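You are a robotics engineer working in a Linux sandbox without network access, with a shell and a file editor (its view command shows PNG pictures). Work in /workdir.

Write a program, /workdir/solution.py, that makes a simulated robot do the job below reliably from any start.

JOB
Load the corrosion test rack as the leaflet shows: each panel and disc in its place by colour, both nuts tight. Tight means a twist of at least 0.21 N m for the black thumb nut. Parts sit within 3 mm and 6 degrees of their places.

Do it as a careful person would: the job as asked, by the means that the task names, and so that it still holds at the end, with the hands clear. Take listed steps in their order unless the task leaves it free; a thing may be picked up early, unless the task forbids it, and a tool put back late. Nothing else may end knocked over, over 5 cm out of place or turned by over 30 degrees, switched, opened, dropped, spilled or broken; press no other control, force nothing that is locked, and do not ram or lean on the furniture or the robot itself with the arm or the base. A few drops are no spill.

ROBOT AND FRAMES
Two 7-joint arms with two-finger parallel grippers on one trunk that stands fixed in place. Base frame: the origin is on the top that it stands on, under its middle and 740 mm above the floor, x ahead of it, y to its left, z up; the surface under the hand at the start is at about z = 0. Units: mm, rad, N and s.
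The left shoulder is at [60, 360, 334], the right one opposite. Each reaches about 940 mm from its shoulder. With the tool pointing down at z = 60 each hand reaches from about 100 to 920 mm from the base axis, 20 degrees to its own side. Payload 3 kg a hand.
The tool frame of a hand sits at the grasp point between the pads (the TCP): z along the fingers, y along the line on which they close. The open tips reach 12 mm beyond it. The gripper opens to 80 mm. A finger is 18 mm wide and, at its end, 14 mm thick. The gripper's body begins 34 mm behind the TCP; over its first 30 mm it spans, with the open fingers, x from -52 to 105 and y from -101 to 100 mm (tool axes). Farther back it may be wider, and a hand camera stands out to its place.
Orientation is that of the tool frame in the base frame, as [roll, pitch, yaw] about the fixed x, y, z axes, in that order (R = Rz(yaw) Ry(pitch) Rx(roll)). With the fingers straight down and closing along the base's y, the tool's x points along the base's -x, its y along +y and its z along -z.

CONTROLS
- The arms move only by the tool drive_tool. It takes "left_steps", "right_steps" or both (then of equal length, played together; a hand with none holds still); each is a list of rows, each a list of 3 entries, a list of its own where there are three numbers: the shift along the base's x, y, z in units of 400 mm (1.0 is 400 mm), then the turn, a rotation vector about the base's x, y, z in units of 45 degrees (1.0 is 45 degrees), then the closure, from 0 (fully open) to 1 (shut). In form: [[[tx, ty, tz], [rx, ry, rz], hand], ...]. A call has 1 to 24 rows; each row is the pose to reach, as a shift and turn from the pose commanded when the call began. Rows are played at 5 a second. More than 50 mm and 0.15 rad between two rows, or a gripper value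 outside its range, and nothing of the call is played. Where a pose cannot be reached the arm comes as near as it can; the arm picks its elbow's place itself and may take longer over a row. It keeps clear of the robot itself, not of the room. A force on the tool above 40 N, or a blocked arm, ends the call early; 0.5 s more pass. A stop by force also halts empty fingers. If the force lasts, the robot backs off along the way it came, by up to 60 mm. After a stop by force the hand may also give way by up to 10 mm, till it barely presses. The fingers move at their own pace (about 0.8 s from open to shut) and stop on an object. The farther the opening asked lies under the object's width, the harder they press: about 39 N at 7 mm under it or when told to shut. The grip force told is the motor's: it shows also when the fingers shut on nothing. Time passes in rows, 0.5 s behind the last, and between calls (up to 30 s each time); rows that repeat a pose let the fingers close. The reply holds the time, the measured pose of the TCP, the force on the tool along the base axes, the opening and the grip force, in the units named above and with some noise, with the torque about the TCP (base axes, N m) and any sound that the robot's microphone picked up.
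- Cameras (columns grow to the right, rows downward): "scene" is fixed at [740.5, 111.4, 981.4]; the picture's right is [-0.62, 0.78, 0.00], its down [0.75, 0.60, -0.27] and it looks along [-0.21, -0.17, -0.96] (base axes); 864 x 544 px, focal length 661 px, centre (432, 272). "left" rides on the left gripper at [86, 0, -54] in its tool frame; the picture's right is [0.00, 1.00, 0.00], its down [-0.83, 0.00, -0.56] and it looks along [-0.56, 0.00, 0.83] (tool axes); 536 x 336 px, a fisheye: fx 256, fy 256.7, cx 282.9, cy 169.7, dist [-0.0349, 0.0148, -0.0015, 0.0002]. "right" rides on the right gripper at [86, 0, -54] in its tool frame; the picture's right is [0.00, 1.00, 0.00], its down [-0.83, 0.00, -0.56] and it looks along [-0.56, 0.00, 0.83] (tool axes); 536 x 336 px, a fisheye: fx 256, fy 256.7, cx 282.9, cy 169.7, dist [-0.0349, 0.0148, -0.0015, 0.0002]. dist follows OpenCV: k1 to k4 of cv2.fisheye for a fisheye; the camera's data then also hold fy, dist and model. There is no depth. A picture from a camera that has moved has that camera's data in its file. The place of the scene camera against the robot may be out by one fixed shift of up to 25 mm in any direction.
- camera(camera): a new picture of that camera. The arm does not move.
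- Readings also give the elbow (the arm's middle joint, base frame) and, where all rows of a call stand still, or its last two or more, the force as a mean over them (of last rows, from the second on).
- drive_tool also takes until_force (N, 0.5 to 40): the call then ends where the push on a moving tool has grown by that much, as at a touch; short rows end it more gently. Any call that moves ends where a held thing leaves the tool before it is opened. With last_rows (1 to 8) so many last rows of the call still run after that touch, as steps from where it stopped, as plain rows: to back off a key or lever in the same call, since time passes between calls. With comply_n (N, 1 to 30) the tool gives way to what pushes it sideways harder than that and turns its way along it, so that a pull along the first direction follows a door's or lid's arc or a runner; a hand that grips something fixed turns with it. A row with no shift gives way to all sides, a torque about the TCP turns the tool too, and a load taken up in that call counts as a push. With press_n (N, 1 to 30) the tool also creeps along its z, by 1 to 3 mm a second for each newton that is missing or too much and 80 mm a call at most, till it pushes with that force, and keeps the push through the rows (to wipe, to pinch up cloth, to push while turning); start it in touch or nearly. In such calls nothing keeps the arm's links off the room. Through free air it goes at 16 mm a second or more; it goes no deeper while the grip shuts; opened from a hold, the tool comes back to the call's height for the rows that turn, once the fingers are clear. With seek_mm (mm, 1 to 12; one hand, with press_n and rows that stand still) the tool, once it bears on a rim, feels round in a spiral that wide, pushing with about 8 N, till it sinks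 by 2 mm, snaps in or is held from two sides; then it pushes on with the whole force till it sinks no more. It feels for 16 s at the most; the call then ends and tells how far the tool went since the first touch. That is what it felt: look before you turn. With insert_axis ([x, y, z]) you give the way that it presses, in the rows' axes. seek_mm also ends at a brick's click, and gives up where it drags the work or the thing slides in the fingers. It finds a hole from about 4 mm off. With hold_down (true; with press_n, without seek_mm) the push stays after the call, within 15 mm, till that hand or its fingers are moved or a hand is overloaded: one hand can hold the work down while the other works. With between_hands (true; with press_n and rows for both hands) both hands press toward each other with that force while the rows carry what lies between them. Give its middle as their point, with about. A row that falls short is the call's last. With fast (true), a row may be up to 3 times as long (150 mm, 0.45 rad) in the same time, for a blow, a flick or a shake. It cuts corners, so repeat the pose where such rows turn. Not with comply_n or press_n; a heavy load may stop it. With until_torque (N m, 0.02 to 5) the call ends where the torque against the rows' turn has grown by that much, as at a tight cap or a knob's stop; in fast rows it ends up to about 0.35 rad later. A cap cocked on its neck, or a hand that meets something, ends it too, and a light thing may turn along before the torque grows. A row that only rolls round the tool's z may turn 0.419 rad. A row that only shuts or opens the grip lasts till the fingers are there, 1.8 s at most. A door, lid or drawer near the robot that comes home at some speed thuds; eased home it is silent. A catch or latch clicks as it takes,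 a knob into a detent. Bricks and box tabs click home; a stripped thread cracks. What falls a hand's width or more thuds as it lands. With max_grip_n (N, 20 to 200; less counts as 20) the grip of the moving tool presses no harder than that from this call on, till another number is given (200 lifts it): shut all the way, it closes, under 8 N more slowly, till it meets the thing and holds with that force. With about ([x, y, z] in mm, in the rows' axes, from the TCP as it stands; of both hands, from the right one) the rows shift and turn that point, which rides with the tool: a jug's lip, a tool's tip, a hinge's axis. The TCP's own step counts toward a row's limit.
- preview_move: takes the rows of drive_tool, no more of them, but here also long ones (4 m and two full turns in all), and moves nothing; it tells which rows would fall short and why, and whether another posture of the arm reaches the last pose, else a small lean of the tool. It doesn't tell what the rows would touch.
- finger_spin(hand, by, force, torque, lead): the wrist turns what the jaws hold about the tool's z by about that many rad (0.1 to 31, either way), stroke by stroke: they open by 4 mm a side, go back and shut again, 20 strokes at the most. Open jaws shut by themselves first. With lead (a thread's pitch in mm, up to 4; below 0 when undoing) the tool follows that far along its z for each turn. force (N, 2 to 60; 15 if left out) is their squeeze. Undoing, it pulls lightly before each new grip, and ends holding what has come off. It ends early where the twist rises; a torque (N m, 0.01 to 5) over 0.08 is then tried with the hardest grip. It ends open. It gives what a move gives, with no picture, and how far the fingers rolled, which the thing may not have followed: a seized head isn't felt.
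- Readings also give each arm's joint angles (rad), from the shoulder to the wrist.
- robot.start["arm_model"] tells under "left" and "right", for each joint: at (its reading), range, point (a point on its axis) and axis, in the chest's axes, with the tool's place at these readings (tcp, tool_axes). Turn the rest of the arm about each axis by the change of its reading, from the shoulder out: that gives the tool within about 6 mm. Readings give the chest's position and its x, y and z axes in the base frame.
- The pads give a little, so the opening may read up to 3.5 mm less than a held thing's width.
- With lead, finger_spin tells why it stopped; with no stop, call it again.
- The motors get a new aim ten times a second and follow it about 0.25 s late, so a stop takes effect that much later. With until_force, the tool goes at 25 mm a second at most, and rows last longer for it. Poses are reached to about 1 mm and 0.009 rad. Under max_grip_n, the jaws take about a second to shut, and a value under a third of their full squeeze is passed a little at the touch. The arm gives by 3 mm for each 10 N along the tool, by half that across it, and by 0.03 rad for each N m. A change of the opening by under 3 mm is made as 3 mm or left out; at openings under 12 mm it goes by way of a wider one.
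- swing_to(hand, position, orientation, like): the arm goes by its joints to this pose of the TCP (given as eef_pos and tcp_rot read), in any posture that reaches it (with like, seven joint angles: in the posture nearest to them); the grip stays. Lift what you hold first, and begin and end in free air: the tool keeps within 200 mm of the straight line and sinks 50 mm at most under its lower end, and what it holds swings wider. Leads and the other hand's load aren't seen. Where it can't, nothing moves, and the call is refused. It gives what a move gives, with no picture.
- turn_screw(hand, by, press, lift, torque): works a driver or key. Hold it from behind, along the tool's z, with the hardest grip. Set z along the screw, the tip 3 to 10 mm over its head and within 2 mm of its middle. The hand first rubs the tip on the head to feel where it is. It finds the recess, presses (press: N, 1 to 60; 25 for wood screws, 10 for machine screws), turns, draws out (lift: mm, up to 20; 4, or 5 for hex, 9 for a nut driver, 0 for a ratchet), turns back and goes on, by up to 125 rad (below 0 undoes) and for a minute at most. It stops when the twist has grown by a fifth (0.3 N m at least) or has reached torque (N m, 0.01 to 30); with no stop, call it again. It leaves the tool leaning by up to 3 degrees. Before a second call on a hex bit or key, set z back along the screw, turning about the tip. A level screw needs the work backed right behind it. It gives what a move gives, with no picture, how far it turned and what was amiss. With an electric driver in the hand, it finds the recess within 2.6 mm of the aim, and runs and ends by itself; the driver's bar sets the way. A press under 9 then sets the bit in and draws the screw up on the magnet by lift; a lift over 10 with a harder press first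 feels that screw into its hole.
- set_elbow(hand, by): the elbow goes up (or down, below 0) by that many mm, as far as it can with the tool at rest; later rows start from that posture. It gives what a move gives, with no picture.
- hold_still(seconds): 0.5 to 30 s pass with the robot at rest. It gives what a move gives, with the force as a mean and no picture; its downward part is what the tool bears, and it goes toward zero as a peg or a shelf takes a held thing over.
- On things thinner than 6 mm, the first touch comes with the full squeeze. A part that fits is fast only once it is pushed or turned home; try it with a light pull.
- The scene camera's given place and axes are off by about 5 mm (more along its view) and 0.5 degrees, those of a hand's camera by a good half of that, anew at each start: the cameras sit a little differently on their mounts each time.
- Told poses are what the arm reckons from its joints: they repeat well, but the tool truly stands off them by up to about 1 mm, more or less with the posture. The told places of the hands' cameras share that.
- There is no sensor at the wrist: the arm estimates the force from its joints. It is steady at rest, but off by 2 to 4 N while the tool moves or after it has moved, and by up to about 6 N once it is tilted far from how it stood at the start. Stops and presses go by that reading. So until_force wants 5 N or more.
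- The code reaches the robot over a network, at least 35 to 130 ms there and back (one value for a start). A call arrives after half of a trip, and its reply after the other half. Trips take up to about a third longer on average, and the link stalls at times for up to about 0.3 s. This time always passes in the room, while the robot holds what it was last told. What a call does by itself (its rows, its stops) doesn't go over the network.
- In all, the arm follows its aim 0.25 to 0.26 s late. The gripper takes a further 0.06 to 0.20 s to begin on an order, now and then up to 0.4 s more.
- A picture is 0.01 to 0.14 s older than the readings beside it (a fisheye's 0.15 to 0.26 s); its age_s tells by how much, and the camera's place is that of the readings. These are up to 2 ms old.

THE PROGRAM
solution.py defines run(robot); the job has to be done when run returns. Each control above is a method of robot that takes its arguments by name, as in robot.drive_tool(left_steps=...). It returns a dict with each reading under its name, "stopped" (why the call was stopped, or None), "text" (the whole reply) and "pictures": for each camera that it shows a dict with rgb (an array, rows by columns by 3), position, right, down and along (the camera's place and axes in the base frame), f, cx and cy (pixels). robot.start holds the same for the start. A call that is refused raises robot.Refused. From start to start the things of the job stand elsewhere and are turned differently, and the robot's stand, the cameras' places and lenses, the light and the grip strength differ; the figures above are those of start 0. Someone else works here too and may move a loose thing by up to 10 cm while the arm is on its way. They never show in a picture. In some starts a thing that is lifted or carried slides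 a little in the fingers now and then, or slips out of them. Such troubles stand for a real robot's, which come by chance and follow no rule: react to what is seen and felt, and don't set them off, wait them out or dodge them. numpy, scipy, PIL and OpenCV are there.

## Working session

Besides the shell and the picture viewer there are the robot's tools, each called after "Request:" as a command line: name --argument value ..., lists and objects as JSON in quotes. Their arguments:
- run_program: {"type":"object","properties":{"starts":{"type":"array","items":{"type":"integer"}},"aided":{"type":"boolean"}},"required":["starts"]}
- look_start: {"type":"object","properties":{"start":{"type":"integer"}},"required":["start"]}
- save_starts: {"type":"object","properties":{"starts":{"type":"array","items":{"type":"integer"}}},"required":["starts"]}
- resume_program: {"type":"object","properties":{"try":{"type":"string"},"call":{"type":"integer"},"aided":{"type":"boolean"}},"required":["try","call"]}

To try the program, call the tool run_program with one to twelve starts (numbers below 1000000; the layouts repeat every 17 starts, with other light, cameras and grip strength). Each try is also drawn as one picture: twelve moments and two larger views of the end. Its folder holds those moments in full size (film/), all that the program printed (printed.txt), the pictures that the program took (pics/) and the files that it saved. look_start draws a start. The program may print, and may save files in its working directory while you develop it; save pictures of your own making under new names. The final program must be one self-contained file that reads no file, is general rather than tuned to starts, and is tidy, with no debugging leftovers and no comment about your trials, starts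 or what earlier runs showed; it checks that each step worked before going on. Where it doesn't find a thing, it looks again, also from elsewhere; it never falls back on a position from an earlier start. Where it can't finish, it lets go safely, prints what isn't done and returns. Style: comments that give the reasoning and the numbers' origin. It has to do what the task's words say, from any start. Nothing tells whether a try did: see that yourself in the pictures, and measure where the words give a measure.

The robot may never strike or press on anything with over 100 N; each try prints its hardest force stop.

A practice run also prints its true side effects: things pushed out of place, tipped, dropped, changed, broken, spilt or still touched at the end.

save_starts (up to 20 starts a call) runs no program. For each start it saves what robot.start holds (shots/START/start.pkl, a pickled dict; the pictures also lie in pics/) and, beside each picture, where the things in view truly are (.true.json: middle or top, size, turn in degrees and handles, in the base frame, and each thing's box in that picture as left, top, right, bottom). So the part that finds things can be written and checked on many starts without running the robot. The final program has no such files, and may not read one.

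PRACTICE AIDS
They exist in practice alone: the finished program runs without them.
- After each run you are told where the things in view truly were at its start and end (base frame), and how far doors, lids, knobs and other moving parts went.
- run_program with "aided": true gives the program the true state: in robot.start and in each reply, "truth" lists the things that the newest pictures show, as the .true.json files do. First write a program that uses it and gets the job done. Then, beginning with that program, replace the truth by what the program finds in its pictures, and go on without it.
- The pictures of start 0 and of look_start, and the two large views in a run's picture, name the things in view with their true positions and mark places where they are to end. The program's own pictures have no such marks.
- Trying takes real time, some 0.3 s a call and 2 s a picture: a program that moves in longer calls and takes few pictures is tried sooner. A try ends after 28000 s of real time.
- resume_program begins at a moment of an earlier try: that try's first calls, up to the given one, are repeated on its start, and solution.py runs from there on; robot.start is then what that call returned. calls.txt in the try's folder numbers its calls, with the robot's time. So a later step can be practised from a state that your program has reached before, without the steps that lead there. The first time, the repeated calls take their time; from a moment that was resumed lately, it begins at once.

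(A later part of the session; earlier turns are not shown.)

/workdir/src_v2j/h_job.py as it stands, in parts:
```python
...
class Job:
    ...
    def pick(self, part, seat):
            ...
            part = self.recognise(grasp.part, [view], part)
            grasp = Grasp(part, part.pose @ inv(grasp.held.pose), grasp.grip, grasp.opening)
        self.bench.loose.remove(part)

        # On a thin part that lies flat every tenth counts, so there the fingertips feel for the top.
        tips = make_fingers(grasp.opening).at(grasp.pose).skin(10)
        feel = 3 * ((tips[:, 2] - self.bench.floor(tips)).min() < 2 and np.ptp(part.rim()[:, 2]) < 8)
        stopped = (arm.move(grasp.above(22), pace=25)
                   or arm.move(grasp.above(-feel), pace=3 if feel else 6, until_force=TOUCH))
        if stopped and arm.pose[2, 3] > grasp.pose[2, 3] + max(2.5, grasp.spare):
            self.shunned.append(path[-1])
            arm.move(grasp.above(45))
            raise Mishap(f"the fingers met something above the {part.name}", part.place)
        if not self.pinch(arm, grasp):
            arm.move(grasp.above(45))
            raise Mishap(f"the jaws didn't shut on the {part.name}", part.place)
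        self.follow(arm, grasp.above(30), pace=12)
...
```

Request:
run_program --starts '[146,155,156,157,158,159,160,161,163,164,165,166]'

```text
start 146: the program ran to its end; ended at 1523 s after 696 calls; force stops 1, the hardest at 40 N; side effects: none; picture: runs/045_start146/film.png
truly, at the start (base frame, mm): steel disc middle [465.0, -346.0, 20.0], turned 90.0 degrees; nylon spacer middle [551.0, -517.0, 8.0], turned -84.0 degrees; copper disc middle [390.0, -412.0, 20.0], turned 90.0 degrees; nylon spacer middle [653.0, -223.0, 16.0], turned -92.0 degrees; brass disc middle [390.0, -280.0, 20.0], turned 90.0 degrees; nylon spacer middle [659.0, -332.0, 16.0], turned 156.0 degrees; steel disc middle [465.0, -412.0, 20.0], turned 90.0 degrees; nylon spacer middle [617.0, -221.0, 16.0], turned -98.0 degrees; copper disc middle [465.0, -280.0, 20.0], turned 90.0 degrees; nylon spacer middle [504.0, -530.0, 8.0], turned 150.0 degrees; brass disc middle [390.0, -346.0, 20.0], turned 90.0 degrees; nylon spacer middle [655.0, -399.0, 16.0], turned 68.0 degrees; red scribed panel middle [385.0, 200.0, 48.0], turned 90.0 degrees; white scribed panel middle [460.0, 115.0, 48.0], turned 90.0 degrees; blue scribed panel middle [385.0, 115.0, 48.0], turned 90.0 degrees; green scribed panel middle [460.0, 200.0, 48.0], turned 90.0 degrees
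truly, at the end (base frame, mm): steel disc middle [496.0, -192.0, 40.0], turned 136.0 degrees; copper disc middle [500.0, -109.0, 40.0], turned 179.0 degrees; nylon spacer middle [497.0, -192.0, 93.0], turned -35.0 degrees; brass disc middle [500.0, -109.0, 82.0], turned 151.0 degrees; nylon spacer middle [500.0, -109.0, 72.0], turned -129.0 degrees; steel disc middle [500.0, -109.0, 61.0], turned 162.0 degrees; nylon spacer middle [500.0, -109.0, 93.0], turned -10.0 degrees; copper disc middle [497.0, -191.0, 82.0], turned 117.0 degrees; brass disc middle [497.0, -192.0, 61.0], turned 133.0 degrees; red scribed panel middle [407.0, -188.0, 69.0], turned 87.0 degrees; white scribed panel middle [410.0, -125.0, 69.0], turned 87.0 degrees; blue scribed panel middle [413.0, -60.0, 69.0], turned 87.0 degrees; green scribed panel middle [416.0, 3.0, 69.0], turned 87.0 degrees; collector tube middle [506.0, -12.0, 71.0], turned 60.0 degrees; fog funnel middle [506.0, -11.0, 124.0], turned 83.0 degrees; black thumb nut middle [497.0, -192.0, 109.0], turned 17.0 degrees
Trying again: the white spacer slipped out of the fingers.
Trying again: the white spacer doesn't lie as was thought.
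Trying again: the white spacer is no longer where it was.
The black nut on stud 1 is tight: it withstands 0.36 N m.
The black nut on stud 2 is tight: it withstands 0.44 N m.
All parts are seen in their places.

start 155: the program ran to its end; ended at 1278 s after 589 calls; force stops 0; side effects: none; picture: runs/045_start155/film.png
truly, at the start (base frame, mm): steel disc middle [573.0, -199.0, 20.0], turned 135.0 degrees; nylon spacer middle [736.0, -334.0, 8.0], turned 82.0 degrees; copper disc middle [567.0, -298.0, 20.0], turned 135.0 degrees; nylon spacer middle [586.0, -117.0, 16.0], turned -54.0 degrees; brass disc middle [474.0, -205.0, 20.0], turned 135.0 degrees; nylon spacer middle [742.0, -264.0, 8.0], turned -141.0 degrees; steel disc middle [620.0, -245.0, 20.0], turned 135.0 degrees; nylon spacer middle [721.0, -87.0, 16.0], turned -78.0 degrees; copper disc middle [527.0, -152.0, 20.0], turned 135.0 degrees; nylon spacer middle [654.0, -1.0, 16.0], turned -155.0 degrees; brass disc middle [520.0, -252.0, 20.0], turned 135.0 degrees; nylon spacer middle [736.0, -204.0, 8.0], turned 49.0 degrees; red scribed panel middle [131.0, 131.0, 48.0], turned 135.0 degrees; white scribed panel middle [244.0, 124.0, 48.0], turned 135.0 degrees; blue scribed panel middle [191.0, 71.0, 48.0], turned 135.0 degrees; green scribed panel middle [184.0, 184.0, 48.0], turned 135.0 degrees
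truly, at the end (base frame, mm): steel disc middle [484.0, -60.0, 40.0], turned -180.0 degrees; nylon spacer middle [426.0, -1.0, 51.0], turned 162.0 degrees; copper disc middle [425.0, -1.0, 40.0], turned -165.0 degrees; nylon spacer middle [484.0, -60.0, 93.0], turned -39.0 degrees; brass disc middle [426.0, -1.0, 82.0], turned -180.0 degrees; nylon spacer middle [484.0, -60.0, 72.0], turned -70.0 degrees; steel disc middle [426.0, -1.0, 61.0], turned -154.0 degrees; nylon spacer middle [484.0, -60.0, 51.0], turned -21.0 degrees; copper disc middle [484.0, -60.0, 82.0], turned 134.0 degrees; nylon spacer middle [425.0, -1.0, 93.0], turned -86.0 degrees; brass disc middle [484.0, -60.0, 61.0], turned 179.0 degrees; nylon spacer middle [425.0, -1.0, 72.0], turned 66.0 degrees; red scribed panel middle [422.0, -124.0, 69.0], turned 135.0 degrees; white scribed panel middle [377.0, -79.0, 69.0], turned 135.0 degrees; blue scribed panel middle [331.0, -33.0, 69.0], turned 135.0 degrees; green scribed panel middle [286.0, 11.0, 69.0], turned 135.0 degrees
The black nut on stud 1 is tight: it withstands 0.34 N m.
The black nut on stud 2 is tight: it withstands 0.38 N m.
All parts are seen in their places.

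start 156: the program ran to its end; ended at 1401 s after 672 calls; force stops 0; side effects: none; picture: runs/045_start156/film.png
truly, at the start (base frame, mm): steel disc middle [465.0, -446.0, 20.0], turned 90.0 degrees; nylon spacer middle [548.0, -542.0, 16.0], turned 126.0 degrees; copper disc middle [390.0, -512.0, 20.0], turned 90.0 degrees; nylon spacer middle [608.0, -562.0, 8.0], turned -19.0 degrees; brass disc middle [390.0, -380.0, 20.0], turned 90.0 degrees; nylon spacer middle [461.0, -627.0, 8.0], turned -66.0 degrees; steel disc middle [465.0, -512.0, 20.0], turned 90.0 degrees; nylon spacer middle [625.0, -457.0, 16.0], turned -9.0 degrees; copper disc middle [465.0, -380.0, 20.0], turned 90.0 degrees; nylon spacer middle [580.0, -607.0, 8.0], turned 86.0 degrees; brass disc middle [390.0, -446.0, 20.0], turned 90.0 degrees; nylon spacer middle [515.0, -420.0, 16.0], turned 31.0 degrees; red scribed panel middle [385.0, 100.0, 48.0], turned 90.0 degrees; white scribed panel middle [460.0, 15.0, 48.0], turned 90.0 degrees; blue scribed panel middle [385.0, 15.0, 48.0], turned 90.0 degrees; green scribed panel middle [460.0, 100.0, 48.0], turned 90.0 degrees
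truly, at the end (base frame, mm): steel disc middle [496.0, -288.0, 40.0], turned 163.0 degrees; copper disc middle [497.0, -205.0, 40.0], turned 164.0 degrees; nylon spacer middle [496.0, -289.0, 93.0], turned -8.0 degrees; brass disc middle [498.0, -205.0, 82.0], turned 104.0 degrees; steel disc middle [498.0, -205.0, 61.0], turned 165.0 degrees; copper disc middle [496.0, -288.0, 82.0], turned 118.0 degrees; brass disc middle [496.0, -288.0, 61.0], turned 163.0 degrees; nylon spacer middle [498.0, -205.0, 93.0], turned 84.0 degrees; red scribed panel middle [406.0, -288.0, 69.0], turned 89.0 degrees; white scribed panel middle [408.0, -224.0, 69.0], turned 89.0 degrees; blue scribed panel middle [409.0, -160.0, 69.0], turned 89.0 degrees; green scribed panel middle [411.0, -96.0, 69.0], turned 89.0 degrees; collector tube middle [500.0, -108.0, 71.0], turned 46.0 degrees; fog funnel middle [501.0, -108.0, 124.0], turned -61.0 degrees; black thumb nut middle [498.0, -205.0, 109.0], turned 125.0 degrees; black thumb nut middle [496.0, -288.0, 109.0], turned -150.0 degrees
The black nut on stud 1 is tight: it withstands 0.27 N m.
The black nut on stud 2 is tight: it withstands 0.35 N m.
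All parts are seen in their places.

start 157: the program ran to its end; ended at 1388 s after 633 calls; force stops 0; side effects: none; picture: runs/045_start157/film.png
truly, at the start (base frame, mm): steel disc middle [465.0, -346.0, 20.0], turned 90.0 degrees; nylon spacer middle [384.0, -462.0, 8.0], turned 170.0 degrees; copper disc middle [390.0, -412.0, 20.0], turned 90.0 degrees; nylon spacer middle [648.0, -311.0, 16.0], turned 98.0 degrees; brass disc middle [390.0, -280.0, 20.0], turned 90.0 degrees; nylon spacer middle [561.0, -367.0, 16.0], turned 61.0 degrees; steel disc middle [465.0, -412.0, 20.0], turned 90.0 degrees; nylon spacer middle [653.0, -449.0, 16.0], turned 58.0 degrees; copper disc middle [465.0, -280.0, 20.0], turned 90.0 degrees; nylon spacer middle [393.0, -512.0, 8.0], turned 45.0 degrees; brass disc middle [390.0, -346.0, 20.0], turned 90.0 degrees; nylon spacer middle [453.0, -509.0, 8.0], turned 73.0 degrees; red scribed panel middle [385.0, 200.0, 48.0], turned 90.0 degrees; white scribed panel middle [460.0, 115.0, 48.0], turned 90.0 degrees; blue scribed panel middle [385.0, 115.0, 48.0], turned 90.0 degrees; green scribed panel middle [460.0, 200.0, 48.0], turned 90.0 degrees
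truly, at the end (base frame, mm): steel disc middle [501.0, -101.0, 61.0], turned 165.0 degrees; nylon spacer middle [500.0, -185.0, 93.0], turned -178.0 degrees; copper disc middle [500.0, -102.0, 40.0], turned -180.0 degrees; nylon spacer middle [501.0, -102.0, 72.0], turned 176.0 degrees; brass disc middle [501.0, -102.0, 82.0], turned 150.0 degrees; nylon spacer middle [500.0, -102.0, 93.0], turned 74.0 degrees; steel disc middle [500.0, -185.0, 40.0], turned 165.0 degrees; nylon spacer middle [500.0, -185.0, 51.0], turned 127.0 degrees; copper disc middle [500.0, -185.0, 82.0], turned 123.0 degrees; nylon spacer middle [500.0, -185.0, 72.0], turned 131.0 degrees; brass disc middle [500.0, -185.0, 61.0], turned 135.0 degrees; nylon spacer middle [500.0, -101.0, 51.0], turned 164.0 degrees; red scribed panel middle [411.0, -186.0, 69.0], turned 90.0 degrees; white scribed panel middle [411.0, -122.0, 69.0], turned 90.0 degrees; blue scribed panel middle [411.0, -58.0, 69.0], turned 90.0 degrees; green scribed panel middle [411.0, 6.0, 69.0], turned 90.0 degrees
The black nut on stud 1 is tight: it withstands 0.36 N m.
The black nut on stud 2 is tight: it withstands 0.40 N m.
All parts are seen in their places.

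start 158: the program ran to its end; ended at 1352 s after 602 calls; force stops 0; side effects: none; picture: runs/045_start158/film.png
truly, at the start (base frame, mm): steel disc middle [573.0, -199.0, 20.0], turned 135.0 degrees; nylon spacer middle [727.0, -109.0, 16.0], turned -85.0 degrees; copper disc middle [567.0, -298.0, 20.0], turned 135.0 degrees; nylon spacer middle [450.0, -263.0, 8.0], turned 101.0 degrees; brass disc middle [474.0, -205.0, 20.0], turned 135.0 degrees; nylon spacer middle [736.0, -232.0, 8.0], turned -8.0 degrees; steel disc middle [620.0, -245.0, 20.0], turned 135.0 degrees; nylon spacer middle [619.0, 30.0, 16.0], turned -102.0 degrees; copper disc middle [527.0, -152.0, 20.0], turned 135.0 degrees; nylon spacer middle [701.0, -369.0, 8.0], turned -158.0 degrees; brass disc middle [520.0, -252.0, 20.0], turned 135.0 degrees; nylon spacer middle [653.0, -113.0, 16.0], turned -129.0 degrees; red scribed panel middle [131.0, 131.0, 48.0], turned 135.0 degrees; white scribed panel middle [244.0, 124.0, 48.0], turned 135.0 degrees; blue scribed panel middle [191.0, 71.0, 48.0], turned 135.0 degrees; green scribed panel middle [184.0, 184.0, 48.0], turned 135.0 degrees
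truly, at the end (base frame, mm): steel disc middle [482.0, -59.0, 40.0], turned -178.0 degrees; nylon spacer middle [482.0, -59.0, 51.0], turned -23.0 degrees; copper disc middle [422.0, -1.0, 40.0], turned -163.0 degrees; nylon spacer middle [423.0, -1.0, 93.0], turned 86.0 degrees; brass disc middle [422.0, -1.0, 82.0], turned 180.0 degrees; nylon spacer middle [482.0, -59.0, 72.0], turned 50.0 degrees; steel disc middle [422.0, -1.0, 61.0], turned -151.0 degrees; nylon spacer middle [482.0, -59.0, 93.0], turned -156.0 degrees; copper disc middle [482.0, -60.0, 82.0], turned 137.0 degrees; nylon spacer middle [422.0, -1.0, 51.0], turned -68.0 degrees; brass disc middle [482.0, -59.0, 61.0], turned -180.0 degrees; nylon spacer middle [423.0, -2.0, 72.0], turned -39.0 degrees; red scribed panel middle [420.0, -124.0, 69.0], turned 136.0 degrees; white scribed panel middle [374.0, -79.0, 69.0], turned 136.0 degrees; blue scribed panel middle [328.0, -34.0, 69.0], turned 136.0 degrees; green scribed panel middle [283.0, 10.0, 69.0], turned 136.0 degrees
Trying again: the white spacer is no longer where it was.
The black nut on stud 1 is tight: it withstands 0.36 N m.
The black nut on stud 2 is tight: it withstands 0.38 N m.
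All parts are seen in their places.

start 159: the program ran to its end; ended at 1455 s after 669 calls; force stops 1, the hardest at 40 N; side effects: none; picture: runs/045_start159/film.png
truly, at the start (base frame, mm): steel disc middle [465.0, -346.0, 20.0], turned 90.0 degrees; nylon spacer middle [638.0, -446.0, 16.0], turned 135.0 degrees; copper disc middle [390.0, -412.0, 20.0], turned 90.0 degrees; nylon spacer middle [622.0, -385.0, 16.0], turned 64.0 degrees; brass disc middle [390.0, -280.0, 20.0], turned 90.0 degrees; nylon spacer middle [630.0, -316.0, 16.0], turned -145.0 degrees; steel disc middle [465.0, -412.0, 20.0], turned 90.0 degrees; nylon spacer middle [412.0, -518.0, 8.0], turned -106.0 degrees; copper disc middle [465.0, -280.0, 20.0], turned 90.0 degrees; nylon spacer middle [643.0, -242.0, 16.0], turned 102.0 degrees; brass disc middle [390.0, -346.0, 20.0], turned 90.0 degrees; nylon spacer middle [553.0, -463.0, 8.0], turned 163.0 degrees; red scribed panel middle [385.0, 200.0, 48.0], turned 90.0 degrees; white scribed panel middle [460.0, 115.0, 48.0], turned 90.0 degrees; blue scribed panel middle [385.0, 115.0, 48.0], turned 90.0 degrees; green scribed panel middle [460.0, 200.0, 48.0], turned 90.0 degrees
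truly, at the end (base frame, mm): steel disc middle [500.0, -185.0, 40.0], turned 151.0 degrees; copper disc middle [500.0, -102.0, 40.0], turned 179.0 degrees; nylon spacer middle [500.0, -185.0, 93.0], turned 128.0 degrees; brass disc middle [500.0, -101.0, 82.0], turned 150.0 degrees; steel disc middle [500.0, -102.0, 61.0], turned -180.0 degrees; copper disc middle [500.0, -184.0, 82.0], turned 119.0 degrees; nylon spacer middle [500.0, -101.0, 93.0], turned 162.0 degrees; brass disc middle [500.0, -184.0, 61.0], turned 150.0 degrees; nylon spacer middle [500.0, -101.0, 72.0], turned -177.0 degrees; red scribed panel middle [411.0, -186.0, 69.0], turned 90.0 degrees; white scribed panel middle [410.0, -122.0, 69.0], turned 90.0 degrees; blue scribed panel middle [410.0, -58.0, 69.0], turned 90.0 degrees; green scribed panel middle [410.0, 6.0, 69.0], turned 90.0 degrees; collector tube middle [500.0, -4.0, 71.0], turned 135.0 degrees; fog funnel middle [500.0, -3.0, 124.0], turned 45.0 degrees; black thumb nut middle [500.0, -102.0, 109.0], turned 69.0 degrees
The black nut on stud 1 is tight: it withstands 0.26 N m.
The black nut on stud 2 is tight: it withstands 0.29 N m.
All parts are seen in their places.

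start 160: the program ran to its end; ended at 1396 s after 645 calls; force stops 0; side effects: none; picture: runs/045_start160/film.png
truly, at the start (base frame, mm): steel disc middle [573.0, -199.0, 20.0], turned 135.0 degrees; nylon spacer middle [746.0, -73.0, 8.0], turned -136.0 degrees; copper disc middle [567.0, -298.0, 20.0], turned 135.0 degrees; nylon spacer middle [723.0, -217.0, 8.0], turned -169.0 degrees; brass disc middle [474.0, -205.0, 20.0], turned 135.0 degrees; nylon spacer middle [615.0, -324.0, 8.0], turned -21.0 degrees; steel disc middle [620.0, -245.0, 20.0], turned 135.0 degrees; nylon spacer middle [703.0, -57.0, 16.0], turned -24.0 degrees; copper disc middle [527.0, -152.0, 20.0], turned 135.0 degrees; nylon spacer middle [644.0, -101.0, 16.0], turned -81.0 degrees; brass disc middle [520.0, -252.0, 20.0], turned 135.0 degrees; nylon spacer middle [679.0, -3.0, 9.0], turned -35.0 degrees; red scribed panel middle [131.0, 131.0, 48.0], turned 135.0 degrees; white scribed panel middle [244.0, 124.0, 48.0], turned 135.0 degrees; blue scribed panel middle [191.0, 71.0, 48.0], turned 135.0 degrees; green scribed panel middle [184.0, 184.0, 48.0], turned 135.0 degrees
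truly, at the end (base frame, mm): steel disc middle [483.0, -58.0, 40.0], turned 179.0 degrees; nylon spacer middle [424.0, 0.0, 51.0], turned -40.0 degrees; copper disc middle [483.0, -58.0, 82.0], turned -150.0 degrees; nylon spacer middle [483.0, -58.0, 72.0], turned -179.0 degrees; brass disc middle [424.0, 0.0, 82.0], turned 179.0 degrees; nylon spacer middle [483.0, -58.0, 93.0], turned -37.0 degrees; steel disc middle [424.0, 0.0, 61.0], turned -149.0 degrees; nylon spacer middle [483.0, -58.0, 51.0], turned 36.0 degrees; copper disc middle [424.0, 0.0, 40.0], turned 150.0 degrees; nylon spacer middle [424.0, 0.0, 72.0], turned -21.0 degrees; brass disc middle [484.0, -58.0, 61.0], turned -179.0 degrees; nylon spacer middle [424.0, 0.0, 93.0], turned -14.0 degrees; red scribed panel middle [421.0, -122.0, 69.0], turned 135.0 degrees; white scribed panel middle [376.0, -78.0, 69.0], turned 135.0 degrees; blue scribed panel middle [330.0, -33.0, 69.0], turned 135.0 degrees; green scribed panel middle [285.0, 12.0, 69.0], turned 135.0 degrees
Trying again: the white spacer is no longer where it was.
The black nut on stud 1 is tight: it withstands 0.36 N m.
The black nut on stud 2 is tight: it withstands 0.35 N m.
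All parts are seen in their places.

start 161: the program ran to its end; ended at 1357 s after 590 calls; force stops 0; side effects: none; picture: runs/045_start161/film.png
truly, at the start (base frame, mm): steel disc middle [573.0, -199.0, 20.0], turned 135.0 degrees; nylon spacer middle [739.0, -290.0, 8.0], turned -59.0 degrees; copper disc middle [567.0, -298.0, 20.0], turned 135.0 degrees; nylon spacer middle [567.0, -372.0, 8.0], turned -128.0 degrees; brass disc middle [474.0, -205.0, 20.0], turned 135.0 degrees; nylon spacer middle [649.0, -286.0, 8.0], turned 144.0 degrees; steel disc middle [620.0, -245.0, 20.0], turned 135.0 degrees; nylon spacer middle [735.0, -103.0, 16.0], turned 57.0 degrees; copper disc middle [527.0, -152.0, 20.0], turned 135.0 degrees; nylon spacer middle [598.0, -87.0, 16.0], turned 108.0 degrees; brass disc middle [520.0, -252.0, 20.0], turned 135.0 degrees; nylon spacer middle [669.0, 5.0, 8.0], turned 17.0 degrees; red scribed panel middle [131.0, 131.0, 48.0], turned 135.0 degrees; white scribed panel middle [244.0, 124.0, 48.0], turned 135.0 degrees; blue scribed panel middle [191.0, 71.0, 48.0], turned 135.0 degrees; green scribed panel middle [184.0, 184.0, 48.0], turned 135.0 degrees
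truly, at the end (base frame, mm): steel disc middle [484.0, -59.0, 40.0], turned -180.0 degrees; nylon spacer middle [425.0, 0.0, 51.0], turned 23.0 degrees; copper disc middle [425.0, -1.0, 40.0], turned -167.0 degrees; nylon spacer middle [483.0, -59.0, 51.0], turned -127.0 degrees; brass disc middle [425.0, 0.0, 82.0], turned 179.0 degrees; nylon spacer middle [484.0, -59.0, 72.0], turned 124.0 degrees; steel disc middle [425.0, -1.0, 61.0], turned -146.0 degrees; nylon spacer middle [425.0, -1.0, 72.0], turned 128.0 degrees; copper disc middle [484.0, -59.0, 82.0], turned 135.0 degrees; nylon spacer middle [425.0, 0.0, 93.0], turned -160.0 degrees; brass disc middle [484.0, -59.0, 61.0], turned -180.0 degrees; nylon spacer middle [484.0, -59.0, 93.0], turned 21.0 degrees; red scribed panel middle [422.0, -123.0, 69.0], turned 135.0 degrees; white scribed panel middle [377.0, -79.0, 69.0], turned 135.0 degrees; blue scribed panel middle [331.0, -33.0, 69.0], turned 135.0 degrees; green scribed panel middle [285.0, 12.0, 69.0], turned 135.0 degrees
The black nut on stud 1 is tight: it withstands 0.36 N m.
The black nut on stud 2 is tight: it withstands 0.38 N m.
All parts are seen in their places.

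start 163: the program ran to its end; ended at 1412 s after 629 calls; force stops 1, the hardest at 40 N; side effects: none; picture: runs/045_start163/film.png
truly, at the start (base frame, mm): steel disc middle [465.0, -346.0, 20.0], turned 90.0 degrees; nylon spacer middle [551.0, -517.0, 8.0], turned -84.0 degrees; copper disc middle [390.0, -412.0, 20.0], turned 90.0 degrees; nylon spacer middle [653.0, -223.0, 16.0], turned -92.0 degrees; brass disc middle [390.0, -280.0, 20.0], turned 90.0 degrees; nylon spacer middle [659.0, -332.0, 16.0], turned 156.0 degrees; steel disc middle [465.0, -412.0, 20.0], turned 90.0 degrees; nylon spacer middle [617.0, -221.0, 16.0], turned -98.0 degrees; copper disc middle [465.0, -280.0, 20.0], turned 90.0 degrees; nylon spacer middle [504.0, -530.0, 8.0], turned 150.0 degrees; brass disc middle [390.0, -346.0, 20.0], turned 90.0 degrees; nylon spacer middle [655.0, -399.0, 16.0], turned 68.0 degrees; red scribed panel middle [385.0, 200.0, 48.0], turned 90.0 degrees; white scribed panel middle [460.0, 115.0, 48.0], turned 90.0 degrees; blue scribed panel middle [385.0, 115.0, 48.0], turned 90.0 degrees; green scribed panel middle [460.0, 200.0, 48.0], turned 90.0 degrees
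truly, at the end (base frame, mm): steel disc middle [499.0, -186.0, 40.0], turned 150.0 degrees; copper disc middle [499.0, -103.0, 40.0], turned 180.0 degrees; nylon spacer middle [499.0, -186.0, 93.0], turned -33.0 degrees; brass disc middle [499.0, -103.0, 82.0], turned 150.0 degrees; steel disc middle [499.0, -103.0, 61.0], turned 165.0 degrees; nylon spacer middle [500.0, -103.0, 93.0], turned -8.0 degrees; copper disc middle [498.0, -186.0, 82.0], turned 119.0 degrees; nylon spacer middle [499.0, -103.0, 72.0], turned -105.0 degrees; brass disc middle [498.0, -185.0, 61.0], turned 135.0 degrees; red scribed panel middle [409.0, -186.0, 69.0], turned 90.0 degrees; white scribed panel middle [410.0, -122.0, 69.0], turned 90.0 degrees; blue scribed panel middle [410.0, -58.0, 69.0], turned 90.0 degrees; green scribed panel middle [411.0, 6.0, 69.0], turned 90.0 degrees; collector tube middle [501.0, -5.0, 71.0], turned 59.0 degrees; fog funnel middle [501.0, -5.0, 124.0], turned 85.0 degrees; black thumb nut middle [499.0, -186.0, 109.0], turned 16.0 degrees
The black nut on stud 1 is tight: it withstands 0.36 N m.
The black nut on stud 2 is tight: it withstands 0.36 N m.
All parts are seen in their places.

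start 164: the program ran to its end; ended at 1377 s after 598 calls; force stops 0; side effects: none; picture: runs/045_start164/film.png
truly, at the start (base frame, mm): steel disc middle [465.0, -246.0, 20.0], turned 90.0 degrees; nylon spacer middle [597.0, -284.0, 16.0], turned -103.0 degrees; copper disc middle [390.0, -312.0, 20.0], turned 90.0 degrees; nylon spacer middle [652.0, -212.0, 16.0], turned -40.0 degrees; brass disc middle [390.0, -180.0, 20.0], turned 90.0 degrees; nylon spacer middle [432.0, -419.0, 8.0], turned 121.0 degrees; steel disc middle [465.0, -312.0, 20.0], turned 90.0 degrees; nylon spacer middle [639.0, -396.0, 8.0], turned -154.0 degrees; copper disc middle [465.0, -180.0, 20.0], turned 90.0 degrees; nylon spacer middle [656.0, -270.0, 16.0], turned -41.0 degrees; brass disc middle [390.0, -246.0, 20.0], turned 90.0 degrees; nylon spacer middle [584.0, -404.0, 8.0], turned 91.0 degrees; red scribed panel middle [385.0, 300.0, 48.0], turned 90.0 degrees; white scribed panel middle [460.0, 215.0, 48.0], turned 90.0 degrees; blue scribed panel middle [385.0, 215.0, 48.0], turned 90.0 degrees; green scribed panel middle [460.0, 300.0, 48.0], turned 90.0 degrees
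truly, at the end (base frame, mm): steel disc middle [499.0, -85.0, 40.0], turned 135.0 degrees; nylon spacer middle [500.0, -2.0, 93.0], turned -22.0 degrees; copper disc middle [499.0, -2.0, 40.0], turned -180.0 degrees; brass disc middle [499.0, -2.0, 82.0], turned 149.0 degrees; nylon spacer middle [499.0, -85.0, 93.0], turned -164.0 degrees; steel disc middle [499.0, -2.0, 61.0], turned 180.0 degrees; copper disc middle [500.0, -85.0, 82.0], turned 120.0 degrees; nylon spacer middle [499.0, -2.0, 72.0], turned 32.0 degrees; brass disc middle [499.0, -85.0, 61.0], turned 135.0 degrees; nylon spacer middle [499.0, -2.0, 51.0], turned -155.0 degrees; red scribed panel middle [410.0, -86.0, 69.0], turned 90.0 degrees; white scribed panel middle [410.0, -22.0, 69.0], turned 90.0 degrees; blue scribed panel middle [410.0, 42.0, 69.0], turned 90.0 degrees; green scribed panel middle [410.0, 106.0, 69.0], turned 90.0 degrees; collector tube middle [500.0, 95.0, 71.0], turned 84.0 degrees; fog funnel middle [500.0, 94.0, 124.0], turned 96.0 degrees
Trying again: the white spacer is no longer where it was.
The black nut on stud 1 is tight: it withstands 0.36 N m.
The black nut on stud 2 is tight: it withstands 0.39 N m.
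All parts are seen in their places.

start 165: the program ran to its end; ended at 1532 s after 665 calls; force stops 0; side effects: none; picture: runs/045_start165/film.png
truly, at the start (base frame, mm): steel disc middle [573.0, -199.0, 20.0], turned 135.0 degrees; nylon spacer middle [573.0, -364.0, 8.0], turned 169.0 degrees; copper disc middle [567.0, -298.0, 20.0], turned 135.0 degrees; nylon spacer middle [816.0, -154.0, 8.0], turned -87.0 degrees; brass disc middle [474.0, -205.0, 20.0], turned 135.0 degrees; nylon spacer middle [680.0, -115.0, 16.0], turned 65.0 degrees; steel disc middle [620.0, -245.0, 20.0], turned 135.0 degrees; nylon spacer middle [714.0, -308.0, 8.0], turned 72.0 degrees; copper disc middle [527.0, -152.0, 20.0], turned 135.0 degrees; nylon spacer middle [704.0, -73.0, 16.0], turned -132.0 degrees; brass disc middle [520.0, -252.0, 20.0], turned 135.0 degrees; nylon spacer middle [758.0, -181.0, 8.0], turned -71.0 degrees; red scribed panel middle [131.0, 131.0, 48.0], turned 135.0 degrees; white scribed panel middle [244.0, 124.0, 48.0], turned 135.0 degrees; blue scribed panel middle [191.0, 71.0, 48.0], turned 135.0 degrees; green scribed panel middle [184.0, 184.0, 48.0], turned 135.0 degrees
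truly, at the end (base frame, mm): steel disc middle [489.0, -56.0, 40.0], turned 179.0 degrees; nylon spacer middle [431.0, 4.0, 51.0], turned -175.0 degrees; copper disc middle [431.0, 3.0, 40.0], turned -167.0 degrees; nylon spacer middle [431.0, 4.0, 72.0], turned -15.0 degrees; brass disc middle [431.0, 4.0, 82.0], turned 179.0 degrees; nylon spacer middle [431.0, 4.0, 93.0], turned 123.0 degrees; steel disc middle [431.0, 3.0, 61.0], turned -151.0 degrees; nylon spacer middle [488.0, -56.0, 51.0], turned 150.0 degrees; copper disc middle [488.0, -56.0, 82.0], turned 133.0 degrees; nylon spacer middle [488.0, -56.0, 72.0], turned -84.0 degrees; brass disc middle [488.0, -56.0, 61.0], turned 180.0 degrees; nylon spacer middle [489.0, -56.0, 93.0], turned -86.0 degrees; red scribed panel middle [426.0, -120.0, 69.0], turned 134.0 degrees; white scribed panel middle [381.0, -73.0, 69.0], turned 134.0 degrees; blue scribed panel middle [336.0, -27.0, 69.0], turned 134.0 degrees; green scribed panel middle [292.0, 18.0, 69.0], turned 134.0 degrees
Trying again: the white spacer is no longer where it was.
The black nut on stud 1 is tight: it withstands 0.47 N m.
The black nut on stud 2 is tight: it withstands 0.44 N m.
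Trying again: the white tube slipped out of the fingers.
All parts are seen in their places.

start 166: the program ran to its end; ended at 585 s after 383 calls; force stops 0; side effects: none; picture: runs/045_start166/film.png
truly, at the start (base frame, mm): steel disc middle [465.0, -246.0, 20.0], turned 90.0 degrees; nylon spacer middle [356.0, -130.0, 16.0], turned 93.0 degrees; copper disc middle [390.0, -312.0, 20.0], turned 90.0 degrees; nylon spacer middle [447.0, -452.0, 8.0], turned 76.0 degrees; brass disc middle [390.0, -180.0, 20.0], turned 90.0 degrees; nylon spacer middle [569.0, -159.0, 16.0], turned 92.0 degrees; steel disc middle [465.0, -312.0, 20.0], turned 90.0 degrees; nylon spacer middle [545.0, -408.0, 8.0], turned 34.0 degrees; copper disc middle [465.0, -180.0, 20.0], turned 90.0 degrees; nylon spacer middle [648.0, -189.0, 16.0], turned 159.0 degrees; brass disc middle [390.0, -246.0, 20.0], turned 90.0 degrees; nylon spacer middle [553.0, -276.0, 16.0], turned 50.0 degrees; red scribed panel middle [385.0, 300.0, 48.0], turned 90.0 degrees; white scribed panel middle [460.0, 215.0, 48.0], turned 90.0 degrees; blue scribed panel middle [385.0, 215.0, 48.0], turned 90.0 degrees; green scribed panel middle [460.0, 300.0, 48.0], turned 90.0 degrees
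truly, at the end (base frame, mm): steel disc middle [465.0, -246.0, 20.0], turned 90.0 degrees; nylon spacer middle [356.0, -130.0, 16.0], turned 93.0 degrees; copper disc middle [390.0, -312.0, 20.0], turned 90.0 degrees; nylon spacer middle [447.0, -452.0, 8.0], turned 76.0 degrees; brass disc middle [390.0, -180.0, 20.0], turned 90.0 degrees; nylon spacer middle [569.0, -159.0, 16.0], turned 92.0 degrees; steel disc middle [465.0, -312.0, 20.0], turned 90.0 degrees; nylon spacer middle [545.0, -408.0, 8.0], turned 34.0 degrees; copper disc middle [465.0, -180.0, 20.0], turned 90.0 degrees; nylon spacer middle [648.0, -189.0, 16.0], turned 159.0 degrees; brass disc middle [390.0, -246.0, 20.0], turned 90.0 degrees; nylon spacer middle [553.0, -276.0, 16.0], turned 50.0 degrees; red scribed panel middle [410.0, -86.0, 69.0], turned 90.0 degrees; white scribed panel middle [410.0, -22.0, 69.0], turned 90.0 degrees; blue scribed panel middle [614.0, 327.0, 10.0], turned -139.0 degrees; green scribed panel middle [460.0, 300.0, 48.0], turned 90.0 degrees
Trying again: the blue panel in slot 3 won't go in.
Stopped: no hand can take the blue panel where it lies. Not done: blue panel in slot 3, green panel in slot 4, steel disc on stud 1, copper disc on stud 2, white spacer on stud 1, white spacer on stud 2, brass disc on stud 1, steel disc on stud 2, white spacer on stud 1, white spacer on stud 2, copper disc on stud 1, brass disc on stud 2, white spacer on stud 1, white spacer on stud 2, black nut on stud 1, black nut on stud 2, tube in the socket, funnel on the tube.
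```

```bash
cd /workdir; n=$(grep -n 'SEATED white panel' runs/045_start166/log.txt | tail -1 | cut -d: -f1); tail -n +$n runs/045_start166/log.txt | sed 's/ q\[[^]]*\]//; s/ T-\?0\.[0-9]*//; s/until_force/uf/; s/stopped in //' | cut -c1-200 | head -120
```

```text
>> SEATED white panel in slot 2 2 [-0.24 -0.77  0.03] [-0.03  0.18  0.1 ] 0.71 0.71 True
#178 t396 drive r n23  p[384.0, -389.7, 313.5] F[1.8, 0.0, -0.6] gap80.1/0  
#179 t397 drive r n5  p[379.9, -438.8, 330.0] F[0.1, 1.6, -1.1] gap80.1/0  
#180 t399 set_e r n0 by=300 p[380.0, -438.9, 330.4] F[-0.4, 1.3, 0.0] gap80.1/0  
#182 t403 drive l n20  p[388.1, 223.3, 150.0] F[0.4, -2.6, -0.3] gap11.1/0  
#183 camera left
#185 t408 drive l n21  p[375.6, 214.1, 150.0] F[1.1, -2.4, 0.5] gap11.1/0  
#186 camera left
>> recognise blue panel [384.9 214.3 48.3] z[-0.01 0.00 1.00] h0.0 H -> [385.0 216.1 47.8] z[-0.01 -0.00 1.00] h-0.5 0.72
#188 t413 drive l n18  p[385.1, 216.3, 119.7] F[0.4, -2.2, 0.6] gap17.0/0  
#189 t414 drive l n2  p[384.4, 216.2, 96.7] F[1.1, -0.6, 0.8] gap17.0/0  
#190 t415 drive l n5 uf=9 p[384.6, 216.0, 74.4] F[1.1, -1.5, -0.2] gap17.0/0  
#191 t416 drive l n1 max_grip_n=200.0 p[384.5, 216.0, 74.4] F[1.2, -1.5, -0.3] gap3.1/25  
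#192 t418 drive l n4  p[384.4, 215.6, 104.3] F[1.1, -1.5, -0.5] gap3.1/25  
>> PICKED 0s blue panel [384.9 214.3 48.3] z[-0.01 0.00 1.00] h0.0 H left stage None held [3.7 0.0 26.4] z[-0.13 -0.00 -0.99] h-90.0
#194 t422 drive l n12  p[387.1, 53.3, 140.3] F[-0.4, -2.2, 0.0] gap3.1/25  
#195 camera left
>> sight [3.7 1.1 26.4] z[-0.13 -0.00 -0.99] h-90.1 agree 0.76 0.76 0.61 True rack [465.0 10.8 0.0] z[0.00 0.00 1.00] h-0.1 
#196 t424 drive l n6 uf=9 p[392.6, 53.0, 119.3] F[0.8, 0.0, 0.1] gap3.1/25  
#197 t425 drive l n2  p[392.7, 53.1, 119.2] F[1.0, -0.1, 0.4] gap3.1/25  
#198 t427 drive l n6 uf=9 p[397.1, 52.6, 108.4] F[-0.2, 1.4, 0.8] gap3.1/25  
#199 t428 drive l n5 uf=18 p[396.9, 60.2, 108.9] F[0.2, -5.5, 0.3] gap3.1/25  
#200 t429 drive l n7 uf=18 p[397.8, 59.3, 109.3] F[-0.3, -4.8, 1.3] gap3.1/25  
#201 t430 drive l n7 uf=18 p[397.2, 59.0, 109.6] F[-0.4, -3.4, 1.0] gap3.1/26  
#202 t431 drive l n7 uf=9 p[397.5, 59.3, 109.9] F[-0.8, -5.1, 1.5] gap3.1/25  
#203 t432 drive l n3  p[394.0, 60.3, 120.9] F[1.3, -1.1, -0.6] gap3.1/25  
>> LOWER blue panel in slot 3 False
#205 t434 drive l n6  p[394.2, 60.1, 277.6] F[-0.1, -0.1, -0.1] gap3.1/25  
#206 swing_to REFUSED it found no way there; nothing moved
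#208 t437 drive l n7  p[385.9, 53.4, 140.0] F[-0.4, -1.2, -0.1] gap3.1/25  
#209 t438 set_e l n0 by=300 p[386.0, 53.5, 140.1] F[-0.8, -3.1, 0.8] gap3.1/25  
#210 camera left
>> sight [3.7 1.1 26.4] z[-0.13 -0.00 -0.99] h-90.3 agree 0.77 0.77 0.59 True rack [464.7 10.5 0.0] z[0.00 0.00 1.00] h-0.2 
#211 t440 drive l n2  p[390.1, 52.6, 141.3] F[-0.2, -2.3, 1.0] gap3.1/26  
#212 t443 drive l n18 uf=9 p[400.0, 53.2, 116.8] F[0.8, -2.0, 1.2] gap3.1/25 row 13: TOUCH 
#213 t444 drive l n2  p[396.3, 52.0, 121.1] F[-0.5, -2.2, 0.5] gap3.1/25  
#214 t445 drive l n2 uf=9 p[392.7, 51.8, 119.2] F[-1.7, -1.7, 0.4] gap3.1/25  
#215 t446 drive l n2  p[392.8, 51.8, 119.3] F[-1.6, -1.6, 0.4] gap3.1/25  
#216 t447 drive l n6 uf=9 p[396.4, 52.9, 108.7] F[-0.9, -3.1, 0.9] gap3.1/25  
#217 t449 drive l n5 uf=18 p[396.7, 62.0, 108.8] F[-0.7, -4.0, 1.4] gap3.1/25  
#218 t450 drive l n7 uf=18 p[397.3, 60.3, 108.7] F[0.0, -3.1, 2.2] gap3.1/25  
#219 t451 drive l n8 uf=18 p[397.7, 60.2, 109.8] F[-0.7, -2.0, 1.4] gap3.1/25  
#220 t452 drive l n8 uf=9 p[397.8, 60.6, 109.9] F[-1.8, -2.8, 2.4] gap3.1/25  
#221 t453 drive l n3  p[393.7, 61.6, 120.9] F[1.6, -1.1, 1.0] gap3.1/25  
>> LOWER blue panel in slot 3 False
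#223 t455 drive l n6  p[393.7, 61.1, 278.1] F[2.2, -2.3, -0.7] gap3.1/25  
#224 swing_to REFUSED it found no way there; nothing moved
#226 t458 drive l n7  p[385.2, 52.9, 139.9] F[-2.6, -2.1, -1.3] gap3.1/24  
#227 t459 set_e l n0 by=300 p[385.2, 53.0, 140.1] F[-1.8, -2.0, -1.3] gap3.1/25  
#228 camera left
>> sight [3.7 1.1 26.3] z[-0.13 -0.00 -0.99] h-90.3 agree 0.77 0.77 0.59 True rack [464.8 10.7 0.0] z[0.00 0.00 1.00] h-0.2 
#229 t460 drive l n2  p[389.7, 52.7, 141.6] F[-0.5, -1.6, -1.5] gap3.1/26  
#230 t464 drive l n18 uf=9 p[399.5, 52.2, 116.6] F[-0.4, -1.0, 2.4] gap3.1/25 row 13: TOUCH 
#231 t465 drive l n2  p[397.5, 53.5, 120.8] F[0.3, -0.6, 0.7] gap3.1/25  
#232 t466 drive l n2 uf=9 p[392.4, 53.2, 119.9] F[0.1, -1.3, 0.7] gap3.1/25  
#233 t466 drive l n2  p[392.4, 53.2, 120.0] F[0.2, -1.4, 0.7] gap3.1/24  
#234 t468 drive l n6 uf=9 p[396.5, 52.6, 108.2] F[0.6, -0.5, 1.4] gap3.1/25  
#235 t470 drive l n5 uf=18 p[396.8, 63.1, 108.2] F[0.9, -3.5, 1.2] gap3.1/25  
#236 t471 drive l n7 uf=18 p[397.6, 61.2, 108.3] F[0.8, -3.0, 1.5] gap3.1/25  
#237 t472 drive l n8 uf=18 p[398.0, 61.1, 109.7] F[1.1, -5.4, 2.3] gap3.1/25  
#238 t472 drive l n8 uf=9 p[397.9, 61.2, 109.8] F[1.4, -5.5, 2.4] gap3.1/25  
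#239 t474 drive l n3  p[393.8, 62.3, 120.5] F[0.7, -1.7, -0.1] gap3.1/25  
>> LOWER blue panel in slot 3 False
#241 t476 drive l n6  p[394.0, 61.3, 278.0] F[0.0, -2.4, 1.9] gap3.1/25  
#242 swing_to REFUSED it found no way there; nothing moved
#244 t479 drive l n7  p[385.8, 53.1, 139.9] F[-0.2, -1.5, -0.8] gap3.1/25  
#245 t480 set_e l n0 by=300 p[385.7, 53.1, 140.0] F[0.4, -2.5, -0.3] gap3.1/25  
#246 camera left
>> sight [3.6 1.1 26.2] z[-0.13 -0.00 -0.99] h-90.4 agree 0.76 0.76 0.59 True rack [464.5 10.9 0.0] z[0.00 0.00 1.00] h-0.2 
#247 t481 drive l n2  p[390.1, 53.3, 141.2] F[-0.5, -2.2, -0.5] gap3.1/25  
#248 t484 drive l n18 uf=9 p[399.1, 53.4, 116.3] F[-2.3, -1.9, 0.8] gap3.1/25 row 13: TOUCH 
#249 t485 drive l n2  p[397.0, 51.7, 121.2] F[-1.3, -2.3, 0.7] gap3.1/25  
#250 t486 drive l n2 uf=9 p[392.2, 52.6, 119.3] F[-1.4, -1.9, 0.3] gap3.1/25  
#251 t487 drive l n2  p[392.2, 52.6, 119.3] F[-1.4, -1.9, 0.3] gap3.1/25  
#252 t489 drive l n6 uf=9 p[397.2, 52.9, 107.9] F[0.7, 0.2, 0.0] gap3.1/25  
#253 t491 drive l n5 uf=18 p[396.8, 64.0, 108.1] F[-0.1, -1.1, 1.3] gap3.1/25  
#254 t492 drive l n7 uf=18 p[397.3, 61.6, 107.8] F[0.0, -2.9, 1.7] gap3.1/25  
#255 t492 drive l n8 uf=18 p[397.8, 61.9, 109.2] F[0.4, -3.3, 1.2] gap3.1/25  
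#256 t493 drive l n8 uf=9 p[397.4, 61.9, 109.4] F[0.4, -4.5, 1.8] gap3.1/25  
#257 t494 drive l n3  p[393.5, 62.5, 120.5] F[-0.2, -0.6, -2.0] gap3.1/25  
>> LOWER blue panel in slot 3 False
>> PRINT Trying again: the blue panel in slot 3 won't go in.
#259 t497 drive l n6  p[394.1, 62.3, 277.4] F[-0.1, -0.6, -0.4] gap3.1/25  
#260 swing_to REFUSED it found no way there; nothing moved
#261 preview_move left hand would fall short: row 3, 4, 5, 6 (row 3: joint 1, 6 at its end (1 is at the shoulder); short by 78.0 mm and 0.297 rad; another posture of the arm reac
#264 t498 drive l n3  p[394.2, 62.6, 277.4] F[0.0, -0.6, -0.5] gap3.1/25  
#265 swing_to REFUSED it found no way there; nothing moved
#266 preview_move left hand would fall short: row 2, 3, 4, 5, 6 (row 2: joint 6, 7 at its end (1 is at the shoulder); short by 22.0 mm and 0.087 rad; another posture of the arm r
#268 t500 drive l n3  p[394.2, 62.6, 277.4] F[0.0, -0.5, -0.4] gap3.1/24  
#269 swing_to REFUSED it found no way there; nothing moved
#270 preview_move left hand would fall short: row 3, 4, 5, 6 (row 3: joint 5, 6, 7 at its end (1 is at the shoulder); short by 89.0 mm and 0.454 rad; another posture of the arm r
#272 t501 drive l n3  p[394.2, 62.6, 277.4] F[-0.1, -0.6, -0.4] gap3.1/25  
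#273 swing_to REFUSED it found no way there; nothing moved
#274 preview_move left hand would fall short: row 2, 3, 4, 5, 6 (row 2: joint 6, 7 at its end (1 is at the shoulder); short by 101.0 mm and 0.314 rad; another posture of the arm 
#276 t503 drive l n3  p[394.2, 62.6, 277.4] F[0.0, -0.7, -0.4] gap3.1/25  
#277 swing_to REFUSED it found no way there; nothing moved
#278 preview_move left hand would fall short: row 3, 4, 5, 6 (row 3: joint 5, 6 at its end (1 is at the shoulder); short by 45.0 mm and 0.244 rad; another posture of the arm reac
#280 t504 drive l n3  p[394.2, 62.6, 277.4] F[-0.1, -0.6, -0.5] gap3.1/26  
#281 swing_to REFUSED it found no way there; nothing moved
#282 preview_move left hand would fall short: row 2, 3, 4, 5, 6, 7 (row 2: joint 6, 7 at its end (1 is at the shoulder); short by 71.0 mm and 0.227 rad; another posture of the ar
#284 t506 drive l n3  p[394.2, 62.6, 277.4] F[0.0, -0.7, -0.3] gap3.1/25  
#285 swing_to REFUSED it found no way there; nothing moved
#286 preview_move left hand would fall short: row 5, 6, 7 (row 5: joint 5, 6 at its end (1 is at the shoulder); short by 84.0 mm and 0.489 rad; another posture of the arm reaches
#288 t507 drive l n3  p[394.2, 62.6, 278.7] F[0.0, -1.0, -0.4] gap3.1/25  
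#289 swing_to REFUSED it found no way there; nothing moved
#290 preview_move left hand would fall short: row 2, 3, 4, 5, 6 (row 2: joint 6, 7 at its end (1 is at the shoulder); short by 104.0 mm and 0.332 rad; another posture of the arm 
#292 t509 drive l n3  p[394.2, 62.6, 278.7] F[-0.1, -0.8, -0.4] gap3.1/25  
#293 swing_to REFUSED it found no way there; nothing moved
#294 preview_move left hand would fall short: row 2, 3, 4, 5, 6, 7, 8, 9 (row 2: joint 5, 6, 7 at its end (1 is at the shoulder); short by 38.0 mm and 0.297 rad; another posture 
#296 t510 drive l n3  p[394.2, 62.6, 278.7] F[-0.3, -0.8, -0.5] gap3.1/26  
#297 swing_to REFUSED it found no way there; nothing moved
#298 preview_move left hand would fall short: row 2, 3, 4, 5, 6, 7, 8, 9, 10 (row 2: joint 5, 6, 7 at its end (1 is at the shoulder); short by 26.0 mm and 0.244 rad; another post
#300 t512 drive l n3  p[394.2, 62.6, 278.7] F[-0.1, -0.9, -0.4] gap3.1/25  
#301 swing_to REFUSED it found no way there; nothing moved
#302 preview_move left hand would fall short: row 2, 3, 4, 5, 6, 7, 8, 9, 10 (row 2: joint 6, 7 at its end (1 is at the shoulder); short by 29.0 mm and 0.192 rad; another posture
#304 t513 drive l n3  p[394.2, 62.6, 278.7] F[0.0, -0.8, -0.3] gap3.1/24  
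#305 swing_to REFUSED it found no way there; nothing moved
#306 preview_move left hand would fall short: row 2, 3, 4, 5, 6, 7, 8, 9, 10, 11 (row 2: joint 6, 7 at its end (1 is at the shoulder); short by 14.0 mm and 0.105 rad; another pos
#308 t514 drive l n3  p[394.2, 62.6, 278.7] F[0.0, -0.9, -0.4] gap3.1/25  
#309 swing_to REFUSED it found no way there; nothing moved
```

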